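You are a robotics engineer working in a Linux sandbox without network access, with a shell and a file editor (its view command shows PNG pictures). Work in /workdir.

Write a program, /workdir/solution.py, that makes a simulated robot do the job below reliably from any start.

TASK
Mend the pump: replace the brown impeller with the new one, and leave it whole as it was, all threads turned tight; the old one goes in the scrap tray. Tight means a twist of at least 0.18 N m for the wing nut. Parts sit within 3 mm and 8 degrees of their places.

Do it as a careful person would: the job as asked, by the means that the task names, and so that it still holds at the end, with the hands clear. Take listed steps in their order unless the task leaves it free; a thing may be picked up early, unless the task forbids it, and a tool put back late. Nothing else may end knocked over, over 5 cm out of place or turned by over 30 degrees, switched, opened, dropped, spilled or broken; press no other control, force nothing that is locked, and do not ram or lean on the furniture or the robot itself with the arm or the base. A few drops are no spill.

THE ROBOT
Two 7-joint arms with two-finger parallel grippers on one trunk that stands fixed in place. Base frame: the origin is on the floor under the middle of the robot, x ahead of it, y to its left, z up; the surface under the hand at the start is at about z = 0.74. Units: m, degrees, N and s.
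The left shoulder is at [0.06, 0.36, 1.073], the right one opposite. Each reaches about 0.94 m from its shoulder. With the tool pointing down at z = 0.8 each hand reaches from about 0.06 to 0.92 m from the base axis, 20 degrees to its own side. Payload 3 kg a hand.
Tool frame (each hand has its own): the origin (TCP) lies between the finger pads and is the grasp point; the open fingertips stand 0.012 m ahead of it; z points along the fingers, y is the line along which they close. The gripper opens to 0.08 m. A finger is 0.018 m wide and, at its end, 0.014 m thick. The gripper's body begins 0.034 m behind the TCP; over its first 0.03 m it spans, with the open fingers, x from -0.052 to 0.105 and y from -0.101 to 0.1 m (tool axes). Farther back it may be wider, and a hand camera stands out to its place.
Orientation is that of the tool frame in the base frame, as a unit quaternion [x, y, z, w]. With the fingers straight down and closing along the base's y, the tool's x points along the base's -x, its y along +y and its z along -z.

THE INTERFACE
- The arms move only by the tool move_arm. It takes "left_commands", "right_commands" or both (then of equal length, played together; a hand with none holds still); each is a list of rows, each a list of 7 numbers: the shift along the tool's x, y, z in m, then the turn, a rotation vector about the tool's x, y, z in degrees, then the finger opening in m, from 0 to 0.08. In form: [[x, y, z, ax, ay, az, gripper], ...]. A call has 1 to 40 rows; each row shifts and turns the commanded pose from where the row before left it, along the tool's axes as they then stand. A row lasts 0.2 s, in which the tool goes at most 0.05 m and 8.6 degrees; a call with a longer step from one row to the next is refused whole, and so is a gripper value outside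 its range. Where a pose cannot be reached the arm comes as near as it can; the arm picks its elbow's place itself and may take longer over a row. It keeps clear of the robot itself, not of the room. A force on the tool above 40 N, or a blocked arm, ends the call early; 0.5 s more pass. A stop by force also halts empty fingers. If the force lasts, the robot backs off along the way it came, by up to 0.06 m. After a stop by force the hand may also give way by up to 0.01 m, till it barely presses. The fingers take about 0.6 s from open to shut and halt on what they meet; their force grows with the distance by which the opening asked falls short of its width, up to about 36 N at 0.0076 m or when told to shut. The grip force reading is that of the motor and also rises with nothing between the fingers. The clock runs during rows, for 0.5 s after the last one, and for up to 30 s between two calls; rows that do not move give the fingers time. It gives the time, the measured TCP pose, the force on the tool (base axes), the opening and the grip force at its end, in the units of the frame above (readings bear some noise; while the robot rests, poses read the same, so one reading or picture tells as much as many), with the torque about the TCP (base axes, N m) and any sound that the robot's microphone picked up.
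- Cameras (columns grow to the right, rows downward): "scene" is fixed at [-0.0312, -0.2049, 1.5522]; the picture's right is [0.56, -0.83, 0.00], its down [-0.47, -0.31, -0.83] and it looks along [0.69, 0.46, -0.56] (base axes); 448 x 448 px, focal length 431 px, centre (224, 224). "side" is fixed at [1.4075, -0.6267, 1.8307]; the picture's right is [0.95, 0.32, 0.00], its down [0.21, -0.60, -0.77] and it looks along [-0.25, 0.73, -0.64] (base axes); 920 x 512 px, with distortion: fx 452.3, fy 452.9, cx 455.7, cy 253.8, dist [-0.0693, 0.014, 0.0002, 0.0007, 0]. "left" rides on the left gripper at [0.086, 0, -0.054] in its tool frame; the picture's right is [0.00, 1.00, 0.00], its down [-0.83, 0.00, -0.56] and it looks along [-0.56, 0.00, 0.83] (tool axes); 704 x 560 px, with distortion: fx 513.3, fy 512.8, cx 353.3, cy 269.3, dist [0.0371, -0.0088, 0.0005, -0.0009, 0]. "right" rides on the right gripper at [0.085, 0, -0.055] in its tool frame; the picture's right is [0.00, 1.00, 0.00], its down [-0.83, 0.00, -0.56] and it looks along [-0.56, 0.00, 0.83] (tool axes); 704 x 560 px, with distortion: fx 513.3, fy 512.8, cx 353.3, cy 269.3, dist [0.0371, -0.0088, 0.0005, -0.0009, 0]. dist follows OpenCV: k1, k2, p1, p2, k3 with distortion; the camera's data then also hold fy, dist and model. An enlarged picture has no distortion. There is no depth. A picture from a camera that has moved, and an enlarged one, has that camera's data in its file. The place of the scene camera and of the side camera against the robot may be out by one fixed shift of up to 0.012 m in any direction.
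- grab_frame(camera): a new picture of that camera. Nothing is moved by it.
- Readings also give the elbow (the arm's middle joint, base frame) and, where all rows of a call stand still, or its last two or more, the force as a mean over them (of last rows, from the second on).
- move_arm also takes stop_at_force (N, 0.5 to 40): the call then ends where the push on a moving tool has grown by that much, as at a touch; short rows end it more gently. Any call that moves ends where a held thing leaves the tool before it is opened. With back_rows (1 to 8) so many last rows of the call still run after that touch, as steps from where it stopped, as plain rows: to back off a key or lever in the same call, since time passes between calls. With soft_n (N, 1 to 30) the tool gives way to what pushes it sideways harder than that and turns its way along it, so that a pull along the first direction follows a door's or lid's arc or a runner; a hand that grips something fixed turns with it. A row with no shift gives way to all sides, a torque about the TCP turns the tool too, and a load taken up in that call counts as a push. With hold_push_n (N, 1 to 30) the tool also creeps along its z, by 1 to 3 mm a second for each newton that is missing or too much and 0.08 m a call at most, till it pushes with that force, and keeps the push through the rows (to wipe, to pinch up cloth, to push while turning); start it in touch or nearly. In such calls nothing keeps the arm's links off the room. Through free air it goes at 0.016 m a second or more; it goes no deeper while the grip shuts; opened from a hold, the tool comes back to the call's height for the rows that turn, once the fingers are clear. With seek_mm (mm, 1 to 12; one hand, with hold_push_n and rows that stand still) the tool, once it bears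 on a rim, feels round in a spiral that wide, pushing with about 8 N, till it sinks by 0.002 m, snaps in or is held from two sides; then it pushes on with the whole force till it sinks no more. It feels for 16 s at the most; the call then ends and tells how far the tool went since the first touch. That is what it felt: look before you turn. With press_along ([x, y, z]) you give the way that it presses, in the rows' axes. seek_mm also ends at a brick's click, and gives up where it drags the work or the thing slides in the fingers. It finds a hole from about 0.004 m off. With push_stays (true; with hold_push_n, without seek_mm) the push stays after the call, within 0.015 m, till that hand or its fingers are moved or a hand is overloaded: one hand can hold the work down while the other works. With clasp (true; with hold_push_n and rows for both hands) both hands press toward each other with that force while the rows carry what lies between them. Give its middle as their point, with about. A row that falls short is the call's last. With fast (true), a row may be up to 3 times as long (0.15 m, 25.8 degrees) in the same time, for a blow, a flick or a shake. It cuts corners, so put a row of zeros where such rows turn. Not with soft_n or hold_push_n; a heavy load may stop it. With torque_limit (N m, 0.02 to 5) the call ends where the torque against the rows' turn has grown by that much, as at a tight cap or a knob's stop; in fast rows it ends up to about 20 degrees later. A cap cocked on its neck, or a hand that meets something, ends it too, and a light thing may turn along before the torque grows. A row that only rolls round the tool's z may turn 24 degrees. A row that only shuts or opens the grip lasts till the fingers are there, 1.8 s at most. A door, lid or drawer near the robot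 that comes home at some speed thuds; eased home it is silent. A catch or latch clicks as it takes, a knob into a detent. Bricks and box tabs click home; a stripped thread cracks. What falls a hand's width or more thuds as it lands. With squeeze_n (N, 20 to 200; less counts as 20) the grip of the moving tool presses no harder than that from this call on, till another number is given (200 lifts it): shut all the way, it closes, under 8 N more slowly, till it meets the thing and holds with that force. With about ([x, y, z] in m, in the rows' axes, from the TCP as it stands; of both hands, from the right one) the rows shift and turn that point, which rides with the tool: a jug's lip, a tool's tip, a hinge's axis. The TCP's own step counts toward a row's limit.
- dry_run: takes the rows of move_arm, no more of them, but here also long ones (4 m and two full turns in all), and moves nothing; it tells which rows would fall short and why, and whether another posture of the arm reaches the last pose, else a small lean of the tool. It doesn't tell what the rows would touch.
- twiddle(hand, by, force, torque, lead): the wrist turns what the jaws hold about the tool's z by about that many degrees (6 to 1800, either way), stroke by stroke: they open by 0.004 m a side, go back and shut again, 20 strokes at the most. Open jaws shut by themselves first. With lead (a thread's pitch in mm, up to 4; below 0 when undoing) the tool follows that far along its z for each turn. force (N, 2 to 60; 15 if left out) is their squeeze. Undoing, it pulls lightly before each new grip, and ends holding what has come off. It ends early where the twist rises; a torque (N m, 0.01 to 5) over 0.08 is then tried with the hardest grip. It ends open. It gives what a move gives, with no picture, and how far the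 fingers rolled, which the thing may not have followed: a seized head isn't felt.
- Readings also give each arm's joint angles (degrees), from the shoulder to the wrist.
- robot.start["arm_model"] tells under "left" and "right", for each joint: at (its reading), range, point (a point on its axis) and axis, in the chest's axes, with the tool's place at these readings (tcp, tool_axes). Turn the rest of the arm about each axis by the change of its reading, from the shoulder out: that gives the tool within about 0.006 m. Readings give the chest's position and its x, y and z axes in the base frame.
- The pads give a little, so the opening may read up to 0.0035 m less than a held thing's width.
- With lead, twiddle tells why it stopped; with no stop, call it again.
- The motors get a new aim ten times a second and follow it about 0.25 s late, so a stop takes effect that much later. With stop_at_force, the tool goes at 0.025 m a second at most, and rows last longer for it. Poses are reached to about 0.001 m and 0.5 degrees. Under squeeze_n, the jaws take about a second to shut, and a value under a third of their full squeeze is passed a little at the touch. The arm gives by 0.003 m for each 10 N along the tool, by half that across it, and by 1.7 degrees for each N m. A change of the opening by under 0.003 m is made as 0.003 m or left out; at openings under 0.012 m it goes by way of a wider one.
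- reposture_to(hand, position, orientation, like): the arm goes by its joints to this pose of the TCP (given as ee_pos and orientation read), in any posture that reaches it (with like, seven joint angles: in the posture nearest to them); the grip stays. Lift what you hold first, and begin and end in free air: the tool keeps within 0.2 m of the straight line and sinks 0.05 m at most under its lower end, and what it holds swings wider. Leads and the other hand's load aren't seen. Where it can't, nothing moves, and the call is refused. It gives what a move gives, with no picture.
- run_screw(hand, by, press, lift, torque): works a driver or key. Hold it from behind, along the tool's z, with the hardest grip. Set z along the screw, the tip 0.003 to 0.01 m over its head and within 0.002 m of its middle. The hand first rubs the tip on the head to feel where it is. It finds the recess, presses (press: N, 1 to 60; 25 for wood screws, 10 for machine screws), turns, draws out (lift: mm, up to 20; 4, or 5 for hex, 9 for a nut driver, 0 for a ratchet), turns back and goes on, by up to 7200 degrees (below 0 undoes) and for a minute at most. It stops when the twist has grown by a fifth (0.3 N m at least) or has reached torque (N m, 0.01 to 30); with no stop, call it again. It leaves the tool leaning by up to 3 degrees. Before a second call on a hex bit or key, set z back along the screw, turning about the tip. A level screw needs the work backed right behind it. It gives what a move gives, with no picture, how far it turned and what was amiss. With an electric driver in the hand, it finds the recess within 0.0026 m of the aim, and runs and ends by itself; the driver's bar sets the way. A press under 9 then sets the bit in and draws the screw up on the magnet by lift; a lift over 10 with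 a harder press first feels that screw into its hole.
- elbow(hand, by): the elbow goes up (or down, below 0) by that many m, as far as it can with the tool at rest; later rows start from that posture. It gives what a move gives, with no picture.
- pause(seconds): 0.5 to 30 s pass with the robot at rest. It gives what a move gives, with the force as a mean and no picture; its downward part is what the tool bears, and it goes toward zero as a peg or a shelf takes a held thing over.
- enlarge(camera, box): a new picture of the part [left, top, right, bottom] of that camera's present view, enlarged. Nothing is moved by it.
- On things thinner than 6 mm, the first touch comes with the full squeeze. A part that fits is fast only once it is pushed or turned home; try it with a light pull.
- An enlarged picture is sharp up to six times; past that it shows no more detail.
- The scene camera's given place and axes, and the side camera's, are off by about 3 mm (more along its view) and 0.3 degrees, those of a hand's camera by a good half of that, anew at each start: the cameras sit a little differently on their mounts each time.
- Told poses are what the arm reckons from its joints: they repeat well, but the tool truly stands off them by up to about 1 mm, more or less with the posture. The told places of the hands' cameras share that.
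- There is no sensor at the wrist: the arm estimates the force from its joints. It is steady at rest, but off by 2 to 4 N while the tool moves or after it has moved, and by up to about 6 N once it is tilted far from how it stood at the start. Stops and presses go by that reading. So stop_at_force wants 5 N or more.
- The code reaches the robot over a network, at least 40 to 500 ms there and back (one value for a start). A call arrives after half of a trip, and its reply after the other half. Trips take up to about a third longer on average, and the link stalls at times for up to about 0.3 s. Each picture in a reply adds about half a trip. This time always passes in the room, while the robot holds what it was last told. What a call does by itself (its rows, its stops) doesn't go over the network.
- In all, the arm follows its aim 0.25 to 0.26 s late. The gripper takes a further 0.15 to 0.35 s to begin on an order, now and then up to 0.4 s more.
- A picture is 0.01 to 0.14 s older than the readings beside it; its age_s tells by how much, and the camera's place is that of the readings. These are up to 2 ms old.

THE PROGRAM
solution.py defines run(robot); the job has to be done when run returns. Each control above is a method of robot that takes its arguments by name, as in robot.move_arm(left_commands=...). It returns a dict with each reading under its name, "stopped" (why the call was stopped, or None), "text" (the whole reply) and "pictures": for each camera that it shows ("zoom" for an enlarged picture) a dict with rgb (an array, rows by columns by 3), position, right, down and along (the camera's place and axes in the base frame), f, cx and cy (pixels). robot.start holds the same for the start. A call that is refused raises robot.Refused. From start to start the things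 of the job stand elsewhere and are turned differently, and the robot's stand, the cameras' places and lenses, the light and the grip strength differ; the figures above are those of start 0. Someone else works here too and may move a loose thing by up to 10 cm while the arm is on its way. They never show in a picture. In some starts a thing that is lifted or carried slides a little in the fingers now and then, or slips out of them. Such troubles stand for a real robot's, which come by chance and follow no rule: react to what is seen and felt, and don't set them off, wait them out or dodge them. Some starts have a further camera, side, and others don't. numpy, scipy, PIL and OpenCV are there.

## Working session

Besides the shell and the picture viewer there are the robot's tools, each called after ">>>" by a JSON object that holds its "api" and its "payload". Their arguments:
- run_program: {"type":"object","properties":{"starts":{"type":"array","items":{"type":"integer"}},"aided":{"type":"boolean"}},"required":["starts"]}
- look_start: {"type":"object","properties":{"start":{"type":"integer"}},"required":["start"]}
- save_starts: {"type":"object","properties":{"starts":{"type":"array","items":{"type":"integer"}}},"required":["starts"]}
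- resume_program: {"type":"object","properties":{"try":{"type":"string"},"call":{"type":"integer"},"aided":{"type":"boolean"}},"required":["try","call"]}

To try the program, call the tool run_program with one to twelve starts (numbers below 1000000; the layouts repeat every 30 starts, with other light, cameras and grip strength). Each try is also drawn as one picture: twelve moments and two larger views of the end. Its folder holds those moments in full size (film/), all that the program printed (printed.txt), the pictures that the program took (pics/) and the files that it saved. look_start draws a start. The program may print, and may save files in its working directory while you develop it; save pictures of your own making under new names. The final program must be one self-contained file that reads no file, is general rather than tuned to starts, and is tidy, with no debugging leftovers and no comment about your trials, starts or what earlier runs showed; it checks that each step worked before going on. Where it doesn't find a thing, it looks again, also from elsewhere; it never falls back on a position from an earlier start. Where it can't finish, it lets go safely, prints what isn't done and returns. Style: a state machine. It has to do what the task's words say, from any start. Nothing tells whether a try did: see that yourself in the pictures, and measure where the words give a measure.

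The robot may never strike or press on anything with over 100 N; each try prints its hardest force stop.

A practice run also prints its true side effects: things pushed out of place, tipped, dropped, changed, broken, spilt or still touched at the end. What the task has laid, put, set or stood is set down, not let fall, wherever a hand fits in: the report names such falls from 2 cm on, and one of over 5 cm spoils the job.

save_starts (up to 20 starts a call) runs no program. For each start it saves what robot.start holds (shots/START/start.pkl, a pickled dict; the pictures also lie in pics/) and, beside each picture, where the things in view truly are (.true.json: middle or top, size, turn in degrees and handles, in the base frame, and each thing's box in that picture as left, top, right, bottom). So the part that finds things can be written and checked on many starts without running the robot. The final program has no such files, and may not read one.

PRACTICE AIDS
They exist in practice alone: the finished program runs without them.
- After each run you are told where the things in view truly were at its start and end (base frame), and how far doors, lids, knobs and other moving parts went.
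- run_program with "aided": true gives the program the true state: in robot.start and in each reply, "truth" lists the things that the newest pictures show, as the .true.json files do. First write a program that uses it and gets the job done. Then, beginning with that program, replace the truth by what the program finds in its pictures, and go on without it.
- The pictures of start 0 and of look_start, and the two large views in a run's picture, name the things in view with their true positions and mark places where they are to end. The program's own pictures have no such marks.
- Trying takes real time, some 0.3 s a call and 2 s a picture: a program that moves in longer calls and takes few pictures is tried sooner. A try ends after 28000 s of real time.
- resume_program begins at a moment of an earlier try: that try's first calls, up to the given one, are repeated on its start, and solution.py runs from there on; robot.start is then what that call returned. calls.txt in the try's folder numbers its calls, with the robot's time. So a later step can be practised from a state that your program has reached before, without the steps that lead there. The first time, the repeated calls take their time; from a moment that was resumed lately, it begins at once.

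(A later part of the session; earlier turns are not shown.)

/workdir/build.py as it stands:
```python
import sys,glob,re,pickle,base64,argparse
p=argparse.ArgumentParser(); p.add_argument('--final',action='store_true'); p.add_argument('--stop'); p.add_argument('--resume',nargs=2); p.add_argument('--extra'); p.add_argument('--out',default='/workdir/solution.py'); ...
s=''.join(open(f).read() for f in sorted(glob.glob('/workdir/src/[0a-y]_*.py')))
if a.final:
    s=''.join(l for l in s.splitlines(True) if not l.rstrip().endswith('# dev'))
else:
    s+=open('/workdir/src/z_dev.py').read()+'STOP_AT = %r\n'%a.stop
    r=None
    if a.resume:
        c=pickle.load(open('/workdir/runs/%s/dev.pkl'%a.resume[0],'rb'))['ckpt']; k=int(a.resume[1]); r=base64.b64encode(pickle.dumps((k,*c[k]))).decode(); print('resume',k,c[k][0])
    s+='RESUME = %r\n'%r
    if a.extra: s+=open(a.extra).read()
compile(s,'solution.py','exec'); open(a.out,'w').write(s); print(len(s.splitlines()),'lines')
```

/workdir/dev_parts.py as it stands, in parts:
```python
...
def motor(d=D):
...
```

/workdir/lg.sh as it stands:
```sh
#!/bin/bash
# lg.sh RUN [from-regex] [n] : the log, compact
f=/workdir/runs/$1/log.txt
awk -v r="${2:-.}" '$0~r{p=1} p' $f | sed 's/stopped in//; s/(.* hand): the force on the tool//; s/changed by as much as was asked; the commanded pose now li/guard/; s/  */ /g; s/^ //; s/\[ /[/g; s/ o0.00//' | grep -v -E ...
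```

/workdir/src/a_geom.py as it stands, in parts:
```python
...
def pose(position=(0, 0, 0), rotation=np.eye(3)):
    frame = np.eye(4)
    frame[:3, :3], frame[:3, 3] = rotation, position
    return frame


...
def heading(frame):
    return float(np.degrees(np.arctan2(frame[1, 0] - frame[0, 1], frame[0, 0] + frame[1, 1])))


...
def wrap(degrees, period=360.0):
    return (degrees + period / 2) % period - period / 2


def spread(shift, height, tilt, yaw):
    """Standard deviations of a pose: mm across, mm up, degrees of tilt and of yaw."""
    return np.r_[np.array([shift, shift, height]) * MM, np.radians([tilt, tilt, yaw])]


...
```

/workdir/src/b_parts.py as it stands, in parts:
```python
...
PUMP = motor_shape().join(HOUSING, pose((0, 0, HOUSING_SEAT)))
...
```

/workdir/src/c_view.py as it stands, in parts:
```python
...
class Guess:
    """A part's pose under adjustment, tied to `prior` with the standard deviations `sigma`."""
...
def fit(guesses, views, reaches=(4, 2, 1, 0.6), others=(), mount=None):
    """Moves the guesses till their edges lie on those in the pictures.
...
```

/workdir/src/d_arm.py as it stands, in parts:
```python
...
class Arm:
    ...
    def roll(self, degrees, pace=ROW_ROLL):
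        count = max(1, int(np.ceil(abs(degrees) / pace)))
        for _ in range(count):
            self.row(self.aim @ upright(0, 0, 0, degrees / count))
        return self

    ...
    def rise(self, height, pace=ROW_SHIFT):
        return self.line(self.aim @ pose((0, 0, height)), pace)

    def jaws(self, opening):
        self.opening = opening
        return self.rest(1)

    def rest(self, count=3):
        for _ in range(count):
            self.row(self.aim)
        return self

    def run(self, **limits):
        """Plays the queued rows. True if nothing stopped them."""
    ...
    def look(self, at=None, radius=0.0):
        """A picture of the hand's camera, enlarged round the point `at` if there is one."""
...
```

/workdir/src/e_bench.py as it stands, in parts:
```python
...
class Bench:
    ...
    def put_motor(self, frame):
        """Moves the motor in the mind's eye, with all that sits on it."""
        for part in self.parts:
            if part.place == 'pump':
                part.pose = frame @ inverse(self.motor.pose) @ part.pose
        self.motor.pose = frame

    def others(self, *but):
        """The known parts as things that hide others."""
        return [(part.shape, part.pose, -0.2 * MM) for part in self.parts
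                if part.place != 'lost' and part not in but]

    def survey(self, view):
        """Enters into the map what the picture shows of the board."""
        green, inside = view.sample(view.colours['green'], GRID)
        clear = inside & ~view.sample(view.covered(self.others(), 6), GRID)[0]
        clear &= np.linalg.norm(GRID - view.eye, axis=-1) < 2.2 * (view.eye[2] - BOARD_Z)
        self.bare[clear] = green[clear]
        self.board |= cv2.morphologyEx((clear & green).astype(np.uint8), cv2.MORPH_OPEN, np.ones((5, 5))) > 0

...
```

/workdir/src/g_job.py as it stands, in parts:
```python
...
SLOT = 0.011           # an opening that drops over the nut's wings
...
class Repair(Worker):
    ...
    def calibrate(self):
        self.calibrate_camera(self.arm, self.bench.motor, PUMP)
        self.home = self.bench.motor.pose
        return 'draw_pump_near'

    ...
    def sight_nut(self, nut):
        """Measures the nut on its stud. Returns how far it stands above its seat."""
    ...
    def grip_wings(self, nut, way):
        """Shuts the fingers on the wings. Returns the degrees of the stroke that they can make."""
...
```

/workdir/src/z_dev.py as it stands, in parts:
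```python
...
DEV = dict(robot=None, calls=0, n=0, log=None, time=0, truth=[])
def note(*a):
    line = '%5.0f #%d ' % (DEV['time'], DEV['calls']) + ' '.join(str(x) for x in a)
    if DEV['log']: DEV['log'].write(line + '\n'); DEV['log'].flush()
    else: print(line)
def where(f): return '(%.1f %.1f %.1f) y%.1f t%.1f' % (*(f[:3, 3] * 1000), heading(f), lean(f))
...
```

```bash
cd /workdir && ./lg.sh 020_start15 "===== scrap" 95 "wings|settle" 
```

```text
652 #302 ===== scrap_old_impeller
657 #303 short left [0.0003 0.0017 0.0113 -0.006 -0.006 0. ] (360.0 467.9 1080.0) y0.0 t0.0
661 #306 refit scrap tray (739.1 -262.5 743.8) y-0.1 t0.1 s0.66 o0.15 n33 v74
661 #306 spot scrap tray (735.7 -214.6 750.6) y89.6 t0.0 s0.41 o0.49 n29 v74
664 #308 refit scrap tray (735.7 -210.1 750.5) y87.1 t0.0 s0.27 o0.19 n15 v75
664 #308 spot scrap tray (737.6 -178.0 750.1) y-3.6 t0.1 s0.27 o0.30 n14 v75
668 #310 spot scrap tray (734.9 -252.2 749.6) y89.9 t0.1 s0.82 o0.93 n98 v76
671 #312 refit scrap tray (735.5 -254.2 750.6) y89.9 t0.1 s0.87 o0.26 n45 v77
671 #312 spot scrap tray (735.9 -212.8 750.5) y89.2 t0.1 s0.38 o0.46 n25 v77
675 #314 spot scrap tray (734.9 -251.8 749.3) y89.9 t0.0 s0.74 o0.90 n83 v78
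678 #316 refit scrap tray (735.5 -254.2 750.5) y89.9 t0.1 s0.87 o0.26 n45 v79
678 #316 spot scrap tray (735.8 -213.4 750.4) y89.5 t0.1 s0.42 o0.46 n27 v79
681 #318 refit scrap tray (735.4 -209.5 750.0) y87.0 t0.1 s0.30 o0.19 n16 v80
681 #318 spot scrap tray (737.8 -173.5 750.0) y86.0 t0.1 s0.28 o0.30 n14 v80
684 #320 spot scrap tray (735.1 -252.5 749.7) y89.9 t0.1 s0.83 o0.92 n98 v81
688 #322 refit scrap tray (735.3 -254.1 750.6) y89.8 t0.0 s0.87 o0.26 n45 v82
688 #322 spot scrap tray (735.7 -213.0 750.6) y89.3 t0.1 s0.42 o0.46 n27 v82
691 #324 refit scrap tray (735.8 -210.2 750.2) y87.0 t0.1 s0.25 o0.18 n13 v83
691 #324 spot scrap tray (738.1 -174.4 750.0) y85.9 t0.1 s0.29 o0.29 n14 v83
694 #325 short right [-0.002 -0. -0.0005 -0.0071 -0.0012 -0.0051] (731.9 -291.4 990.0) y87.3 t0.0
696 #327 spot scrap tray (734.9 -252.6 749.6) y-0.1 t0.1 s0.82 o0.92 n97 v84
700 #329 refit scrap tray (735.3 -254.1 750.9) y-0.1 t0.1 s0.88 o0.28 n47 v85
700 #329 spot scrap tray (735.7 -212.4 750.9) y89.3 t0.0 s0.39 o0.48 n27 v85
703 #331 spot scrap tray (735.0 -251.9 749.2) y-0.0 t0.0 s0.73 o0.89 n83 v86
703 #331 PRINT scrap_old_impeller: the brown impeller is not in the tray
708 #334 load brown impeller (-15.9 0.7 -24.6) y176.6 t33.3 s0.90 n133 v88
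708 #334 grip moved [-1.74 0.69 0.78] [-0.8 3.5 -1.3]
714 #336 set down brown impeller short 0.2 [-0.3 0. 1.5] (590.0 -150.0 750.0) y-115.2 t0.0
716 #337 ===== scrap_old_impeller
719 #339 refit brown impeller (589.6 -149.4 749.7) y-115.1 t0.2 s0.77 o0.91 n137 v89
721 #341 refit brown impeller (589.6 -149.6 750.1) y-115.1 t0.2 s0.81 o0.92 n288 v90
721 #341 refit brown impeller (589.6 -149.6 750.0) y-115.1 t0.3 s0.88 o0.92 n154 v90
731 #346 grasp brown impeller 0.015 [-1.3 0.1 2.4]
736 #349 refit scrap tray (735.1 -252.8 750.4) y-0.2 t0.3 s0.84 o0.80 n82 v91
742 #351 set down brown impeller short -0.0 [-0.4 -0.9 3.4] (735.0 -251.9 754.0) y-110.9 t0.0
744 #352 ===== fit_new_impeller
748 #354 refit new impeller (537.1 -95.1 748.2) y-178.2 t24.0 s0.35 o0.59 n63 v92
748 #354 spot new impeller (535.6 -91.9 747.2) y-89.9 t18.3 s0.83 o0.73 n151 v92
751 #356 refit new impeller (535.5 -92.0 747.1) y-89.9 t18.1 s0.83 o0.74 n151 v93
754 #358 refit new impeller (535.7 -91.9 747.0) y-89.9 t18.1 s0.85 o0.70 n314 v94
754 #358 refit new impeller (536.0 -91.7 746.8) y-89.9 t18.1 s0.92 o0.70 n169 v94
765 #364 grasp new impeller 0.015 [-0.2 -0.8 1.7]
767 #366 load new impeller (0.3 0.7 -26.5) y-135.0 t0.4 s0.86 n91 v95
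767 #366 grip moved [-0.4 0.68 -0.56] [-0.2 -0. -0. ]
771 #368 pump (737.0 -91.1 750.3) y-95.3 t0.1 s0.80 n406 v96
774 #371 load new impeller (0.2 0.7 -26.5) y-135.0 t0.7 s0.91 n99 v98
774 #371 grip moved [-0.1 -0. -0.04] [0.1 0.3 0. ]
774 #371 pump (737.0 -90.9 750.5) y-95.3 t0.1 s0.81 n335 v98
782 #375 probe new impeller 0 0 short 0.5 [-1.5 -0.4 3.8] [0.2 -0.1]
786 #377 push 5.0 8.1 [-7.9 -2.8 15.6]
788 #378 push 5.0 10.1 [-9.6 -3.3 18.7]
792 #381 pump (737.2 -90.8 750.1) y-95.3 t0.1 s0.77 n353 v99
792 #382 refit new impeller (737.1 -90.9 809.8) y-95.0 t2.3 s0.79 n144 v100
792 #382 new seated None
792 #382 ===== fit_housing
797 #384 refit housing (627.9 60.1 750.0) y-97.7 t0.2 s0.79 o0.92 n268 v101
800 #386 refit housing (628.1 60.0 750.0) y-97.7 t0.2 s0.76 o0.92 n499 v102
800 #386 refit housing (628.3 59.8 749.9) y-97.7 t0.1 s0.82 o0.93 n261 v102
811 #392 grasp housing 0.0295 [-1.3 -0.5 1.9]
813 #394 load housing (-0.2 0.8 -54.5) y-90.1 t0.2 s0.82 n232 v103
813 #394 grip moved [0.21 0.83 -0.08] [0.2 0.1 0. ]
815 #395 stop right row 3 (right hand): the held thing left the tool; the commanded pose is now the measured one [-1.4 -0.4 1.1] (628.7 60.4 904.0) y-
816 #396 PRINT fit_housing: the housing slipped out of the fingers
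820 #398 spot housing (644.4 60.7 750.4) y-103.1 t0.1 s0.72 o0.94 n263 v104
820 #398 ===== fit_housing
824 #400 refit housing (644.5 61.4 750.3) y-103.1 t0.1 s0.79 o0.93 n273 v105
826 #402 refit housing (644.4 61.4 750.2) y-103.1 t0.0 s0.77 o0.92 n516 v106
826 #402 refit housing (644.3 61.5 750.2) y-103.1 t0.0 s0.78 o0.92 n252 v106
833 #405 grasp housing 0.0285 [-1.1 -0.4 2. ]
835 #407 load housing (-1.0 0.8 -54.7) y149.8 t0.3 s0.75 n212 v107
835 #407 grip moved [-0.94 0.76 -0.61] [0.2 0.1 -0. ]
839 #409 pump (737.0 -90.8 750.1) y-95.3 t0.0 s0.82 n188 v108
841 #411 load housing (-1.0 0.8 -54.6) y149.9 t0.3 s0.74 n208 v109
841 #411 grip moved [-0.03 -0. 0.03] [0. -0. 0.1]
841 #411 pump (737.0 -90.6 750.5) y-95.3 t0.1 s0.84 n134 v109
851 #416 probe housing 0 0 short 1.6 [-1.2 -3.6 4.2] [0.3 -0.2]
853 #418 pump (737.2 -90.9 750.3) y-95.2 t0.0 s0.82 n190 v110
855 #420 load housing (-1.1 0.8 -54.6) y150.2 t0.3 s0.74 n210 v111
855 #420 grip moved [-0.05 0.04 0.02] [0. 0. 0.3]
855 #420 pump (737.0 -90.7 750.3) y-95.3 t0.1 s0.84 n135 v111
865 #425 probe housing 0 0 short -0.1 [-1.1 -0.5 0.4] [-0.6 -0.9]
867 #426 housing short 0.00010297379995238831 [-1. 1.1 0.9]
870 #428 pump (737.1 -90.8 750.3) y-94.8 t0.0 s0.68 n330 v112
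870 #428 housing seated (-0.1 0.1 0.0) y0.6 t0.0
870 #428 ===== put_on_nuts
875 #430 refit wing nut 1 (620.0 -239.0 749.7) y-2.3 t0.3 s0.78 o0.85 n125 v113
878 #432 refit wing nut 1 (619.9 -239.0 750.1) y-2.2 t0.4 s0.85 o0.86 n275 v114
878 #432 refit wing nut 1 (620.0 -239.0 749.9) y-2.1 t0.4 s0.92 o0.87 n149 v114
889 #438 grasp wing nut 1 0.0027 [-1.4 1. 1.3]
891 #440 load wing nut 1 (0.7 0.6 -24.6) y0.2 t1.1 s0.93 n68 v115
891 #440 grip moved [0.2 0.63 -0.37] [-0.2 1. 0.1]
896 #442 pump (736.9 -90.9 750.1) y-94.8 t0.1 s0.70 n306 v116
899 #444 stud (790.7 -95.7 750.0) y-95.1 t0.1 s0.87 n28 v117
899 #444 stud moved [0.09 0.15 0.02]
899 #444 load wing nut 1 (0.6 0.7 -24.6) y0.7 t1.0 s0.91 n62 v117
```

```bash
cd /workdir && sed -n '347,420p' runs/020_start7/log.txt | sed 's/  */ /g; s/\[ /[/g; s/ o0.00//' | cut -c1-170 | head -70
```

```text
 988 #597 pump (611.3 188.5 749.5) y-91.0 t0.1 s0.76 n387 v139
 989 #599 stud (582.4 143.5 749.5) y-91.1 t0.1 s0.97 n32 v140
 989 #599 stud moved [0.35 -0.13 0.04]
 989 #599 load wing nut 3 (-0.1 -0.5 -24.1) y0.3 t0.1 s0.93 n73 v140
 989 #599 grip moved [-0.06 -0. 0.03] [0.1 0.2 0.1]
 993 #602 settle [0. 0. 0.1] [-0. 0.1 -0.3]
 995 #603 probe wing nut 3 0 0 short 3.6 [-5.3 2.9 7.9] [0.3 0.1]
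 996 #605 pump (611.1 188.8 749.5) y-91.0 t0.1 s0.76 n387 v141
 998 #607 stud (582.1 143.5 749.5) y-91.0 t0.1 s0.97 n32 v142
 998 #607 stud moved [0.33 -0.26 0.05]
 998 #607 load wing nut 3 (-0.1 -0.5 -24.0) y0.1 t0.4 s0.93 n74 v142
 998 #607 grip moved [-0.07 0.01 0.1 ] [0.2 -0.3 -0.1]
 1003 #611 settle [0.1 -0.8 0. ] [0. -0. -0.3]
 1005 #612 probe wing nut 3 0 0 short 0.2 [-2. 0.8 2.1] [-0.1 0.5]
 1006 #613 nut down 2.1 [-9.1 2.1 7.5]
 1013 #614 nut started -174.54289075217096 6.4 [0.3 2.2 5.7] 0.2
 1018 #617 pump (611.1 188.3 749.6) y-90.9 t0.1 s0.76 n366 v143
 1018 #618 nut (582.0 143.2 812.3) y-27.3 t0.5 s0.94 o0.24 n149 v144
 1018 #618 nut on stud (-0.1 0.1 5.8) y63.6 t0.6
 1020 #620 pump (611.4 188.3 749.8) y-91.0 t0.2 s0.73 n253 v145
 1020 #620 wings s0.88 n142 off [-0.1 -0.1] yaw 0.7 dz -0.01 lift 5.8 err [0.4 -0.1 0.4]
 1022 #622 settle [-0.1 -0.2 -0.2] [0.1 -0. 0.2]
 1032 #628 pump (611.1 188.1 749.3) y-90.9 t0.3 s0.72 n338 v146
 1032 #628 wings s0.87 n149 off [-0.1 -0.4] yaw -0.1 dz 0.29 lift 5.5 err [-0.1 -0.8 -0. ]
 1036 #631 settle [0.2 0.3 -0.3] [-0.3 0.3 0.1]
 1047 #637 pump (611.0 187.9 749.5) y-90.6 t0.3 s0.73 n341 v147
 1047 #637 wings s0.86 n139 off [0. -0.4] yaw -0.5 dz 0.06 lift 5.3 err [0.2 -0.1 0.4]
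 1050 #639 settle [0.2 0.1 -0.1] [0.1 -0.1 0. ]
 1062 #645 pump (610.8 187.5 749.7) y-90.6 t0.3 s0.71 n334 v148
 1062 #645 wings s0.85 n145 off [-0.1 -0.4] yaw 0.1 dz -0.02 lift 4.8 err [0.2 -0.8 0.5]
 1069 #649 pump (610.7 187.4 749.6) y-90.7 t0.3 s0.72 n338 v149
 1069 #649 wings s0.85 n144 off [-0.2 -0.1] yaw -1.0 dz 0.03 lift 4.3 err [0.4 -0.6 1. ]
 1077 #653 pump (610.8 187.5 749.4) y-90.7 t0.3 s0.73 n337 v150
 1077 #653 wings s0.86 n146 off [0.1 0.1] yaw -1.5 dz -0.05 lift 3.8 err [0.7 -0.2 0.5]
 1084 #657 pump (610.7 187.3 749.4) y-90.6 t0.3 s0.73 n336 v151
 1084 #657 wings s0.85 n144 off [-0.2 -0.2] yaw -1.3 dz 0.02 lift 3.3 err [0.3 -0.4 0.3]
 1091 #661 pump (610.6 187.4 749.5) y-90.6 t0.3 s0.72 n332 v152
 1091 #661 wings s0.86 n139 off [-0. -0.] yaw 0.5 dz -0.04 lift 2.8 err [0.2 -0. 0.6]
 1099 #665 pump (610.6 187.3 749.5) y-90.6 t0.3 s0.74 n337 v153
 1099 #665 wings s0.84 n135 off [0. 0.] yaw 0.5 dz 0.01 lift 2.3 err [0.4 -0.5 0.8]
 1106 #669 pump (610.6 187.0 749.5) y-90.6 t0.3 s0.75 n342 v154
 1106 #669 wings s0.83 n133 off [-0. -0.3] yaw -0.5 dz -0.00 lift 1.8 err [0.2 0.1 1.1]
 1114 #673 pump (610.6 187.6 749.5) y-90.6 t0.3 s0.74 n338 v155
 1114 #673 wings s0.83 n140 off [0. 0.6] yaw -1.6 dz 0.02 lift 1.3 err [-0. -0.2 0.1]
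 1121 #677 pump (610.6 187.4 749.6) y-90.6 t0.3 s0.73 n335 v156
 1121 #677 wings s0.84 n136 off [-0. -0.1] yaw 0.7 dz -0.02 lift 0.8 err [0.2 -0.2 0.7]
 1124 #679 stop left stopped in row 7 (left hand): the torque grew by the amount asked; the commanded pose is now the measured one [-1.8 0.6 0.8] (581.8 141.9 836.5) y-10
 1127 #681 pump (611.2 186.8 750.3) y-90.4 t0.2 s0.18 n77 v157
 1127 #681 spot motor (626.7 174.1 748.8) y-112.0 t0.9 s0.61 o0.48 n226 v157
 1127 #681 PRINT put_on_nuts: the pump was not where it had been
 1130 #682 ===== put_on_nuts
 1132 #684 pump (624.2 173.0 749.8) y-111.8 t0.1 s0.75 n369 v158
 1132 #685 nut (580.9 141.2 806.9) y-88.4 t0.3 s0.93 o0.25 n148 v159
 1132 #685 nut on stud (-0.1 0.1 0.1) y23.4 t0.5
 1134 #687 pump (624.6 172.8 750.0) y-111.8 t0.2 s0.83 n225 v160
 1134 #687 wings s0.87 n135 off [0.2 -0.1] yaw -0.3 dz -0.20 lift 0.1 err [0. 0.2 0.2]
 1134 #687 settle [0.2 -0.2 -0.2] [0.2 -0.2 -0.4]
 1138 #690 stop left stopped in row 2 (left hand): the torque grew by the amount asked; the commanded pose is now the measured one [-2.5 2.6 0.2] (581.0 141.6 832.1) y-90
 1138 #690 stroke -69.12597891612579 -2 -0.14
 1139 #691 twist rest -0.07 -90.16 -90.32
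 1141 #692 twist 0.15 -90.89 -91.52
 1142 #693 twist 0.4 -91.62 -92.72
 1144 #694 twist open 0.17 -92.27 diff 0.23
 1145 #695 ===== put_on_nuts
 1145 #695 ===== put_pump_back
 1148 #697 pump (624.4 171.9 749.9) y-113.3 t0.4 s0.69 n392 v161
 1149 #698 settle [0. -0. -0.1] [0.1 -0. -0.4]
 1153 #700 grasp housing 0.0295 [0.8 3.1 2.1]
 1155 #701 pump lifted 9.3 [-2.4 0.8 -10.7] 0.0295
 1157 #703 pump carried 9.8 [-1.4 2. -10.7] 0.0295
```

```bash
cd /workdir && grep -E "PRINT|stop|probe wing|nut down|nut started|=====|short|load wing|stud moved" runs/020_start15/log.txt | awk '$1>1250' | sed 's/  */ /g; s/\[ /[/g; s/ o0.00//; s/stopped in//' | cut -c1-150 | awk 'NR<=42 || /stop|PRINT|started|probe/'
```

```text
 1260 #614 ===== put_on_nuts
 1277 #623 load wing nut 3 (0.7 0.6 -25.4) y-179.8 t0.2 s0.93 n69 v157
 1285 #627 stud moved [-0.2 0.22 0.03]
 1285 #627 load wing nut 3 (0.3 0.6 -25.0) y179.6 t0.5 s0.92 n72 v159
 1294 #632 probe wing nut 3 0 0 short 2.9 [-2.7 -0.6 5.6] [0.5 -0.3]
 1299 #636 stud moved [-0.2 0.4 0.04]
 1299 #636 load wing nut 3 (0.2 0.7 -24.9) y179.4 t0.8 s0.92 n71 v161
 1308 #641 probe wing nut 3 0 0 short 3.5 [-1. -0.9 6.2] [0.5 -0. ]
 1313 #645 stud moved [-0.07 0.43 0.04]
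 1313 #645 load wing nut 3 (0.3 0.7 -24.9) y179.3 t0.7 s0.92 n71 v163
 1322 #650 probe wing nut 3 0.7 0 short 3.6 [-2. 0.1 7.8] [-0.5 0.7]
 1327 #654 stud moved [-0.18 0.15 0.03]
 1327 #654 load wing nut 3 (0.4 0.7 -25.0) y179.4 t1.0 s0.92 n68 v165
 1336 #659 probe wing nut 3 -0.7 0 short 4.1 [-1.7 0. 6. ] [1.4 0.4]
 1341 #663 stud moved [-0.3 0.23 0.04]
 1341 #663 load wing nut 3 (0.3 0.7 -25.0) y179.1 t0.6 s0.92 n72 v167
 1350 #668 probe wing nut 3 0 0.7 short 4.0 [-1.3 -1.3 7.3] [-0.1 1. ]
 1352 #669 short right [0.0008 0.0004 -0.002 -0.0025 -0.0013 0.0032] (701.3 -133.2 894.3) y142.5 t0.0
 1357 #673 stud moved [0.09 0.33 0.02]
 1357 #673 load wing nut 3 (0.2 0.7 -24.9) y179.2 t0.9 s0.92 n71 v169
 1362 #675 probe wing nut 3 0 -0.7 short 3.6 [-4.2 -0.7 8.8] [0.7 0.2]
 1366 #679 stud moved [-0.08 0.27 0.03]
 1366 #679 load wing nut 3 (0.2 0.8 -24.9) y179.6 t1.0 s0.93 n68 v171
 1374 #683 probe wing nut 3 1.4 0 short 3.4 [-3.4 -1.4 7. ] [0.4 -0.1]
 1378 #687 stud moved [-0.03 0.2 0.02]
 1378 #687 load wing nut 3 (0.3 0.8 -24.9) y179.4 t1.0 s0.92 n67 v173
 1388 #692 probe wing nut 3 -1.4 0 short 3.2 [-2.9 -2.4 5.3] [0.3 -0.2]
 1388 #692 PRINT put_on_nuts: the wing nut 3 does not find its place
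 1393 #694 short right [0.0007 -0.0002 0.0033 0.0016 0.0016 0.0022] (620.3 60.3 814.9) y171.9 t1.0
 1395 #697 load wing nut 3 (0.7 0.7 -25.4) y179.8 t1.1 s0.93 n67 v175
 1401 #699 set down wing nut 3 short 0.3 [-1.1 -1.5 2.2] (620.0 60.0 750.0) y-8.8 t0.0
 1403 #700 ===== put_on_nuts
 1423 #712 load wing nut 3 (0.7 0.6 -25.4) y0.4 t0.5 s0.91 n71 v178
 1431 #716 stud moved [-0.2 0.08 0.03]
 1431 #716 load wing nut 3 (0.2 0.6 -24.8) y-0.1 t0.2 s0.92 n71 v180
 1440 #721 probe wing nut 3 0 0 short 4.1 [-2.9 -1.5 5.9] [0.9 0.2]
 1445 #725 stud moved [0.03 0.18 0.01]
 1445 #725 load wing nut 3 (0.1 0.7 -24.7) y-0.1 t0.6 s0.93 n68 v182
 1451 #728 probe wing nut 3 0 0 short 4.2 [-2.9 -1.4 8.5] [0.4 0.3]
 1456 #732 stud moved [-0.33 0.07 0.04]
 1456 #732 load wing nut 3 (0.1 0.7 -24.7) y0.0 t0.7 s0.92 n67 v184
 1462 #735 probe wing nut 3 0.7 0 short 3.3 [-2.2 -0.2 7.1] [0.5 0.5]
 1476 #744 probe wing nut 3 -0.7 0 short 4.3 [-2.6 -1.1 6.4] [0.1 0.6]
 1490 #753 probe wing nut 3 0 0.7 short 1.8 [1.3 -2.5 4.5] [0.4 -0.9]
 1504 #762 probe wing nut 3 0 -0.7 short 4.0 [-2.7 -1.5 6.8] [1.1 0.1]
 1518 #771 probe wing nut 3 1.4 0 short 3.0 [-2.4 -1. 7.2] [-0.3 -0.3]
 1532 #780 probe wing nut 3 -1.4 0 short 2.1 [-3.6 0. 3.7] [0.4 -0.8]
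 1532 #780 PRINT put_on_nuts: the wing nut 3 does not find its place
 1582 #807 probe wing nut 3 0 0 short 3.2 [-1.6 -1.5 6.2] [-0.3 0.1]
 1596 #816 probe wing nut 3 0 0 short 3.6 [-2.2 -1.2 5.4] [0.1 -0.4]
 1609 #825 probe wing nut 3 0.7 0 short 2.8 [-2.4 -0.1 6.8] [0.4 0.9]
 1622 #833 probe wing nut 3 -0.7 0 short 2.3 [-2. -1.8 5.7] [0.2 -0.3]
 1633 #840 probe wing nut 3 0 0.7 short -0.2 [0.1 -1.9 -0.1] [0.3 -1. ]
 1644 #842 nut started -217.4833467832367 5.7 [-4.2 -0.8 3.7] 0.14
 1788 #907 stop right  row 3 (right hand): the torque grew by the amount asked; the commanded pose is now the measured one [0.3 0.1 0.7] (699.2 -130.5
```

```bash
cd /workdir && cat > tmp/x4.py <<'EOF'
def EXTRA(job, state):
    job.survey(); job.calibrate()
    arm, bench = job.arm, job.bench
    def pic(nut, tag):
        view = job.look(arm)
        whole = Guess(PUMP, bench.motor.pose, spread(5, 1, 0.2, 4))
        fit([whole], [view], (6, 4, 2, 1, 0.6), bench.others(bench.motor, bench.housing, bench.old))
        bench.put_motor(whole.pose)
        t = [(x['name'][:5], x['yaw']) for x in DEV['truth'] if 'motor' in x['name'] or ('nut' in x['name'] and np.linalg.norm(np.array(x['centre'][:2]) - nut.pose[:2, 3]) < 0.02)]
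        note('   PIC', tag, where(whole.pose), 's%.2f' % whole.score, t)
    for nut in bench.nuts[1:]:
        job.sight_nut(nut)
        job.grip_wings(nut, 0)
        h0 = heading(arm.aim)
        def step(d):
            arm.roll(d).rest(3).run()
            t1 = arm.torque
            r = arm.robot.pause(seconds=1.0)
            note('T %6.1f lag %5.2f tq %5.2f %5.2f w %.1f' % (wrap(heading(arm.aim) - h0), wrap(heading(arm.pose) - heading(arm.aim)), t1, r[arm.side + '_wrist_torque'][2], arm.width * 1000), arm.force)
        pic(nut, 'start')
        for k in range(8): step(0.8)
        pic(nut, 'loosening')
        for k in range(4): step(6)
        pic(nut, 'loose')
        for k in range(3): step(-6)
        for k in range(24):
            step(-1.5)
            if k % 4 == 3: pic(nut, 'tighten')
        arm.jaws(SLOT).rest(2).run(); step(0); pic(nut, 'open')
        arm.rise(0.03).run()
EOF
python3 build.py --extra tmp/x4.py
```

```text
1860 lines
```

>>> {"api": "run_program", "payload": {"starts": [4,7], "aided": true}}

```text
start 4: the program ran to its end; ended at 311 s after 216 calls; force stops 0; side effects: none; picture: runs/021_start4/film.png
truly, at the start (base frame, m): drain pump motor middle [0.528, 0.314, 0.784], turned -69.0 degrees; impeller middle [0.429, 0.065, 0.757], turned 49.0 degrees; pump housing middle [0.528, 0.314, 0.832], turned -69.0 degrees; wing nut middle [0.575, 0.332, 0.817], turned -69.0 degrees; wing nut middle [0.481, 0.346, 0.817], turned -69.0 degrees; wing nut middle [0.514, 0.26, 0.817], turned -69.0 degrees; scrap tray top [0.563, -0.032, 0.754], turned 1.0 degrees; scrap tray middle [0.563, -0.032, 0.761], turned 1.0 degrees; green parts board middle [0.588, 0.221, 0.745], turned -88.0 degrees
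truly, at the end (base frame, m): drain pump motor middle [0.528, 0.314, 0.784], turned -70.0 degrees; impeller middle [0.428, 0.065, 0.757], turned 49.0 degrees; pump housing middle [0.528, 0.314, 0.832], turned -70.0 degrees; wing nut middle [0.575, 0.332, 0.817], turned -70.0 degrees; wing nut middle [0.482, 0.346, 0.817], turned -91.0 degrees; wing nut middle [0.513, 0.26, 0.817], turned -92.0 degrees; scrap tray top [0.563, -0.032, 0.754], turned 1.0 degrees; green parts board middle [0.588, 0.221, 0.745], turned -88.0 degrees; scrap tray middle [0.563, -0.032, 0.761], turned 1.0 degrees; drain pump leaflet middle [0.87, 0.25, 0.873], turned -91.0 degrees

start 7: the program ran to its end; ended at 285 s after 214 calls; force stops 0; side effects: none; picture: runs/021_start7/film.png
truly, at the start (base frame, m): drain pump motor middle [0.622, 0.191, 0.784], turned -93.0 degrees; impeller middle [0.715, -0.088, 0.762], turned 162.0 degrees; pump housing middle [0.621, 0.191, 0.832], turned -93.0 degrees; wing nut middle [0.672, 0.188, 0.817], turned -93.0 degrees; wing nut middle [0.592, 0.238, 0.817], turned -93.0 degrees; wing nut middle [0.586, 0.147, 0.817], turned -93.0 degrees; scrap tray top [0.736, -0.2, 0.754], turned -88.0 degrees; scrap tray middle [0.736, -0.2, 0.761], turned -88.0 degrees; green parts board middle [0.687, 0.089, 0.745], turned -88.0 degrees
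truly, at the end (base frame, m): drain pump motor middle [0.62, 0.191, 0.784], turned -94.0 degrees; impeller middle [0.715, -0.088, 0.762], turned 162.0 degrees; pump housing middle [0.62, 0.191, 0.832], turned -94.0 degrees; wing nut middle [0.67, 0.188, 0.817], turned -94.0 degrees; wing nut middle [0.591, 0.239, 0.817], turned -116.0 degrees; wing nut middle [0.585, 0.147, 0.817], turned -115.0 degrees; scrap tray top [0.736, -0.2, 0.754], turned -88.0 degrees; green parts board middle [0.687, 0.089, 0.745], turned -88.0 degrees; drain pump leaflet middle [0.977, 0.074, 0.873], turned -89.0 degrees; scrap tray middle [0.736, -0.2, 0.761], turned -88.0 degrees
```

```bash
cd /workdir && f(){ grep -E " T |PIC|SOUND" runs/$1/log.txt | sed 's/  */ /g; s/\[ /[/g' | cut -d' ' -f4- | sed "s/('drain', /m/; s/('wing ', /n/; s/PIC //; s/ tq / /; s/\[-\?[0-9.]* .*\]$//" | cut -c1-72; }; paste -d'|' <(f 021_start4 | awk '{printf "%-74s\n",$0}') <(f 021_start7) | head -104
```

```text
start (524.5 312.8 749.7) y-69.3 t0.1 s0.88 [m-69.0), n-69.0)]            |start (616.0 190.4 750.1) y-92.8 t0.2 s0.85 [m-93.0), n-93.0)]
T 0.8 lag -0.08 -0.04 0.05 w 2.7                                          |T 0.8 lag -0.15 0.10 0.12 w 2.5 
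T 1.6 lag -0.31 0.00 0.01 w 2.7                                           |T 1.6 lag -0.06 0.11 0.08 w 2.5 
T 2.4 lag -0.28 0.03 0.08 w 2.7                                           |T 2.4 lag -0.05 0.10 0.13 w 2.5 
T 3.2 lag -0.16 -0.05 0.02 w 2.7                                          |T 3.2 lag -0.28 0.04 0.13 w 2.5 
T 4.0 lag -0.07 0.04 0.04 w 2.7                                           |T 4.0 lag 0.05 0.00 0.04 w 2.5 
T 4.8 lag 0.05 0.06 0.06 w 2.7                                            |T 4.8 lag -0.10 0.11 0.17 w 2.5 
T 5.6 lag -0.24 0.05 0.10 w 2.7                                           |T 5.6 lag -0.09 0.09 0.10 w 2.5 
T 6.4 lag 0.04 0.10 0.07 w 2.7                                            |T 6.4 lag 0.08 0.06 0.15 w 2.5 
loosening (524.2 313.0 749.8) y-69.3 t0.1 s0.88 [m-69.0), n-63.0)]        |loosening (616.1 190.3 750.0) y-92.8 t0.2 s0.85 [m-93.0), n-87.0)]
T 12.4 lag -0.26 0.01 0.06 w 2.7                                          |T 12.4 lag -0.07 0.24 0.20 w 2.5 
T 18.4 lag 0.04 0.13 0.12 w 2.7                                           |T 18.4 lag 0.12 0.23 0.18 w 2.5 
T 24.4 lag -0.21 0.16 0.20 w 2.7                                          |T 24.4 lag -0.13 0.21 0.22 w 2.5 
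T 30.4 lag -0.18 0.12 0.09 w 2.7                                          |T 30.4 lag 0.17 0.26 0.24 w 2.5 
loose (524.8 313.0 749.7) y-69.2 t0.2 s0.69 [m-69.0), n-39.0)]            |loose (616.8 190.2 750.3) y-92.5 t0.1 s0.72 [m-93.0), n-63.0)]
T 24.4 lag 0.05 0.07 0.11 w 2.7                                           |T 24.4 lag 0.19 0.17 0.17 w 2.5 
T 18.4 lag 0.15 0.02 0.03 w 2.7                                           |T 18.4 lag 0.05 0.10 0.15 w 2.5 
T 12.4 lag 0.25 0.23 0.18 w 2.7                                           |T 12.4 lag 0.17 0.20 0.16 w 2.5 
T 10.9 lag 0.06 0.25 0.24 w 2.7                                           |T 10.9 lag -0.12 0.22 0.19 w 2.5 
T 9.4 lag 0.22 0.32 0.27 w 2.7                                            |T 9.4 lag 0.17 0.21 0.20 w 2.5 
T 7.9 lag 0.13 0.37 0.35 w 2.7                                            |T 7.9 lag 0.29 0.11 0.13 w 2.5 
T 6.4 lag 0.20 0.31 0.34 w 2.7                                            |T 6.4 lag 0.41 0.27 0.30 w 2.5 
tighten (524.5 313.3 750.0) y-69.3 t0.1 s0.88 [m-69.0), n-62.0)]          |tighten (616.4 190.4 750.0) y-92.7 t0.2 s0.84 [m-93.0), n-86.0)]
T 4.9 lag 0.11 0.36 0.32 w 2.7                                            |T 4.9 lag 0.29 0.25 0.18 w 2.5 
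T 3.4 lag 0.21 0.31 0.31 w 2.7                                            |T 3.4 lag 0.25 0.23 0.29 w 2.5 
T 1.9 lag 0.47 0.34 0.31 w 2.7                                            |T 1.9 lag 0.45 0.34 0.33 w 2.5 
T 0.4 lag 0.48 0.28 0.30 w 2.7                                            |T 0.4 lag 0.41 0.21 0.20 w 2.5 
tighten (524.3 313.1 749.9) y-69.3 t0.1 s0.89 [m-69.0), n-68.0)]          |tighten (616.3 190.4 750.3) y-92.8 t0.2 s0.84 [m-93.0), n-92.0)]
T -1.1 lag 0.58 0.34 0.36 w 2.7                                           |T -1.1 lag 0.21 0.30 0.29 w 2.5 
T -2.6 lag 0.43 0.39 0.39 w 2.7                                           |T -2.6 lag 0.41 0.30 0.25 w 2.5 
T -4.1 lag 0.46 0.40 0.37 w 2.7                                           |T -4.1 lag 0.53 0.31 0.36 w 2.5 
T -5.6 lag 0.40 0.40 0.39 w 2.7                                           |T -5.6 lag 0.40 0.29 0.29 w 2.5 
tighten (524.5 312.9 749.6) y-69.3 t0.1 s0.88 [m-69.0), n-74.0)]          |tighten (616.3 190.1 750.0) y-92.8 t0.2 s0.86 [m-93.0), n-98.0)]
T -7.1 lag 0.76 0.39 0.40 w 2.7                                           |T -7.1 lag 0.69 0.26 0.34 w 2.5 
T -8.6 lag 0.54 0.37 0.30 w 2.7                                           |T -8.6 lag 0.65 0.47 0.42 w 2.5 
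T -10.1 lag 0.66 0.36 0.31 w 2.7                                          |T -10.1 lag 0.68 0.42 0.30 w 2.5 
T -11.6 lag 0.69 0.38 0.32 w 2.7                                          |T -11.6 lag 0.71 0.36 0.31 w 2.5 
tighten (524.4 313.2 749.8) y-69.4 t0.1 s0.88 [m-69.0), n-80.0)]          |tighten (616.2 190.2 750.2) y-92.9 t0.2 s0.85 [m-93.0), n-103.0)]
T -13.1 lag 0.65 0.31 0.29 w 2.7                                          |T -13.1 lag 0.65 0.41 0.32 w 2.5 
T -14.6 lag 0.61 0.32 0.32 w 2.7                                          |T -14.6 lag 0.85 0.51 0.44 w 2.5 
T -16.1 lag 0.48 0.35 0.24 w 2.7                                          |T -16.1 lag 0.70 0.38 0.39 w 2.5 
T -17.6 lag 0.85 0.36 0.27 w 2.7                                          |T -17.6 lag 0.48 0.53 0.38 w 2.5 
tighten (524.4 313.1 749.8) y-69.4 t0.1 s0.87 [m-70.0), n-85.0)]          |tighten (616.2 190.4 750.1) y-92.9 t0.1 s0.85 [m-93.0), n-110.0)]
T -19.1 lag 0.65 0.40 0.38 w 2.7                                          |T -19.1 lag 0.99 0.55 0.43 w 2.5 
T -20.6 lag 0.61 0.44 0.32 w 2.7                                          |T -20.6 lag 1.00 0.54 0.53 w 2.5 
T -22.1 lag 0.89 0.42 0.32 w 2.7                                          |T -22.1 lag 0.75 0.62 0.53 w 2.5 
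T -23.6 lag 0.93 0.40 0.31 w 2.7                                          |T -23.6 lag 0.85 0.51 0.45 w 2.5 
tighten (524.2 312.9 750.0) y-69.5 t0.1 s0.87 [m-70.0), n-91.0)]          |tighten (616.0 190.3 750.3) y-93.1 t0.2 s0.85 [m-93.0), n-115.0)]
T -23.6 lag 0.28 0.05 0.03 w 10.8                                         |T -23.6 lag 0.18 0.08 0.08 w 11.5 
open (524.2 312.9 749.8) y-69.5 t0.1 s0.85 [m-70.0), n-91.0)]             |open (616.1 190.1 750.3) y-93.1 t0.2 s0.84 [m-93.0), n-115.0)]
start (524.3 312.9 749.9) y-69.5 t0.1 s0.79 [m-70.0), n-69.0)]            |start (615.6 189.9 749.7) y-93.5 t0.2 s0.79 [m-94.0), n-93.0)]
T 0.8 lag -0.05 -0.01 0.07 w 2.7                                          |T 0.8 lag -0.18 0.06 0.08 w 2.5 
T 1.6 lag -0.03 0.00 0.03 w 2.7                                           |T 1.6 lag -0.17 0.12 0.18 w 2.5 
T 2.4 lag -0.32 0.05 0.09 w 2.7                                           |T 2.4 lag 0.00 0.17 0.18 w 2.5 
T 3.2 lag -0.13 -0.03 0.05 w 2.7                                          |T 3.2 lag -0.15 0.14 0.13 w 2.5 
T 4.0 lag -0.11 0.00 0.07 w 2.7                                           |T 4.0 lag -0.06 0.10 0.13 w 2.5 
T 4.8 lag -0.34 0.05 0.11 w 2.7                                           |T 4.8 lag -0.29 0.16 0.21 w 2.5 
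T 5.6 lag -0.06 0.05 0.03 w 2.7                                           |T 5.6 lag -0.12 0.08 0.15 w 2.5 
T 6.4 lag -0.03 -0.01 0.07 w 2.7                                          |T 6.4 lag -0.27 0.11 0.18 w 2.5 
loosening (523.9 312.9 750.1) y-69.5 t0.1 s0.81 [m-70.0), n-63.0)]        |loosening (615.5 189.9 749.8) y-93.5 t0.2 s0.78 [m-93.0), n-87.0)]
T 12.4 lag -0.13 0.15 0.18 w 2.7                                          |T 12.4 lag -0.27 0.25 0.30 w 2.5 
T 18.4 lag 0.07 0.06 0.05 w 2.7                                           |T 18.4 lag 0.18 0.14 0.14 w 2.5 
T 24.4 lag 0.33 0.10 0.10 w 2.7                                           |T 24.4 lag -0.16 0.28 0.28 w 2.5 
T 30.4 lag 0.21 0.19 0.16 w 2.7                                           |T 30.4 lag 0.13 0.09 0.08 w 2.5 
loose (524.6 313.0 750.1) y-69.4 t0.3 s0.84 [m-70.0), n-39.0)]            |loose (615.9 189.9 749.8) y-93.4 t0.2 s0.82 [m-93.0), n-62.0)]
T 24.4 lag -0.03 0.12 0.13 w 2.7                                          |T 24.4 lag 0.35 0.19 0.20 w 2.5 
T 18.4 lag 0.07 0.00 -0.01 w 2.7                                          |T 18.4 lag 0.25 0.19 0.19 w 2.5 
T 12.4 lag -0.13 0.14 0.17 w 2.7                                          |T 12.4 lag 0.06 0.10 0.13 w 2.5 
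T 10.9 lag 0.19 0.06 0.11 w 2.7                                           |T 10.9 lag 0.34 0.29 0.28 w 2.5 
T 9.4 lag 0.15 0.12 0.12 w 2.7                                            |T 9.4 lag 0.30 0.24 0.27 w 2.5 
T 7.9 lag 0.32 0.11 0.14 w 2.7                                            |T 7.9 lag 0.34 0.27 0.29 w 2.5 
T 6.4 lag 0.23 0.14 0.16 w 2.7                                            |T 6.4 lag 0.14 0.30 0.29 w 2.5 
tighten (524.0 312.8 750.1) y-69.6 t0.1 s0.81 [m-70.0), n-63.0)]          |tighten (615.5 189.8 749.9) y-93.5 t0.2 s0.79 [m-93.0), n-86.0)]
T 4.9 lag 0.33 0.20 0.16 w 2.7                                            |T 4.9 lag 0.26 0.24 0.20 w 2.5 
T 3.4 lag 0.40 0.22 0.18 w 2.7                                            |T 3.4 lag 0.46 0.31 0.30 w 2.5 
T 1.9 lag 0.50 0.16 0.10 w 2.7                                            |T 1.9 lag 0.34 0.25 0.28 w 2.5 
T 0.4 lag 0.35 0.22 0.25 w 2.7                                            |T 0.4 lag 0.54 0.38 0.38 w 2.5 
tighten (524.1 313.1 749.9) y-69.6 t0.2 s0.78 [m-70.0), n-68.0)]          |tighten (615.6 189.8 749.8) y-93.5 t0.2 s0.82 [m-94.0), n-92.0)]
T -1.1 lag 0.45 0.23 0.25 w 2.7                                           |T -1.1 lag 0.26 0.44 0.41 w 2.5 
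T -2.6 lag 0.39 0.25 0.19 w 2.7                                           |T -2.6 lag 0.46 0.37 0.42 w 2.5 
T -4.1 lag 0.58 0.30 0.21 w 2.7                                           |T -4.1 lag 0.50 0.41 0.31 w 2.5 
T -5.6 lag 0.52 0.18 0.13 w 2.7                                           |T -5.6 lag 0.62 0.40 0.37 w 2.5 
tighten (524.1 313.3 749.9) y-69.6 t0.1 s0.82 [m-70.0), n-74.0)]          |tighten (615.1 189.9 750.0) y-93.5 t0.2 s0.83 [m-94.0), n-98.0)]
T -7.1 lag 0.47 0.22 0.13 w 2.7                                           |T -7.1 lag 0.49 0.32 0.21 w 2.5 
T -8.6 lag 0.50 0.22 0.18 w 2.7                                           |T -8.6 lag 0.45 0.39 0.26 w 2.5 
T -10.1 lag 0.62 0.29 0.17 w 2.7                                          |T -10.1 lag 0.56 0.43 0.37 w 2.5 
T -11.6 lag 0.49 0.25 0.19 w 2.7                                          |T -11.6 lag 0.52 0.35 0.31 w 2.5 
tighten (523.8 313.0 749.8) y-69.7 t0.1 s0.80 [m-70.0), n-80.0)]          |tighten (615.3 190.0 749.8) y-93.6 t0.2 s0.82 [m-94.0), n-103.0)]
T -13.1 lag 0.52 0.33 0.19 w 2.7                                          |T -13.1 lag 0.46 0.50 0.40 w 2.5 
T -14.6 lag 0.89 0.20 0.23 w 2.7                                          |T -14.6 lag 0.82 0.51 0.55 w 2.5 
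T -16.1 lag 0.77 0.32 0.32 w 2.7                                          |T -16.1 lag 0.76 0.51 0.45 w 2.5 
T -17.6 lag 0.72 0.35 0.27 w 2.7                                          |T -17.6 lag 0.70 0.55 0.50 w 2.5 
tighten (524.1 313.1 749.9) y-69.7 t0.1 s0.81 [m-70.0), n-86.0)]          |tighten (615.3 189.9 750.1) y-93.7 t0.2 s0.80 [m-94.0), n-109.0)]
T -19.1 lag 0.69 0.39 0.26 w 2.7                                          |T -19.1 lag 0.64 0.52 0.37 w 2.5 
T -20.6 lag 0.65 0.43 0.26 w 2.7                                          |T -20.6 lag 0.81 0.45 0.38 w 2.5 
T -22.1 lag 0.69 0.41 0.41 w 2.7                                          |T -22.1 lag 1.07 0.43 0.42 w 2.5 
T -23.6 lag 0.73 0.45 0.45 w 2.7                                          |T -23.6 lag 0.76 0.42 0.38 w 2.5 
tighten (523.9 312.9 750.0) y-69.8 t0.1 s0.82 [m-70.0), n-92.0)]          |tighten (615.5 189.8 750.1) y-93.7 t0.2 s0.77 [m-94.0), n-115.0)]
T -23.6 lag -0.00 0.09 0.10 w 10.8                                        |T -23.6 lag 0.50 0.09 0.09 w 11.5 
open (524.2 312.8 750.1) y-69.8 t0.1 s0.84 [m-70.0), n-92.0)]             |open (615.6 189.9 750.0) y-93.7 t0.2 s0.78 [m-94.0), n-115.0)]
```

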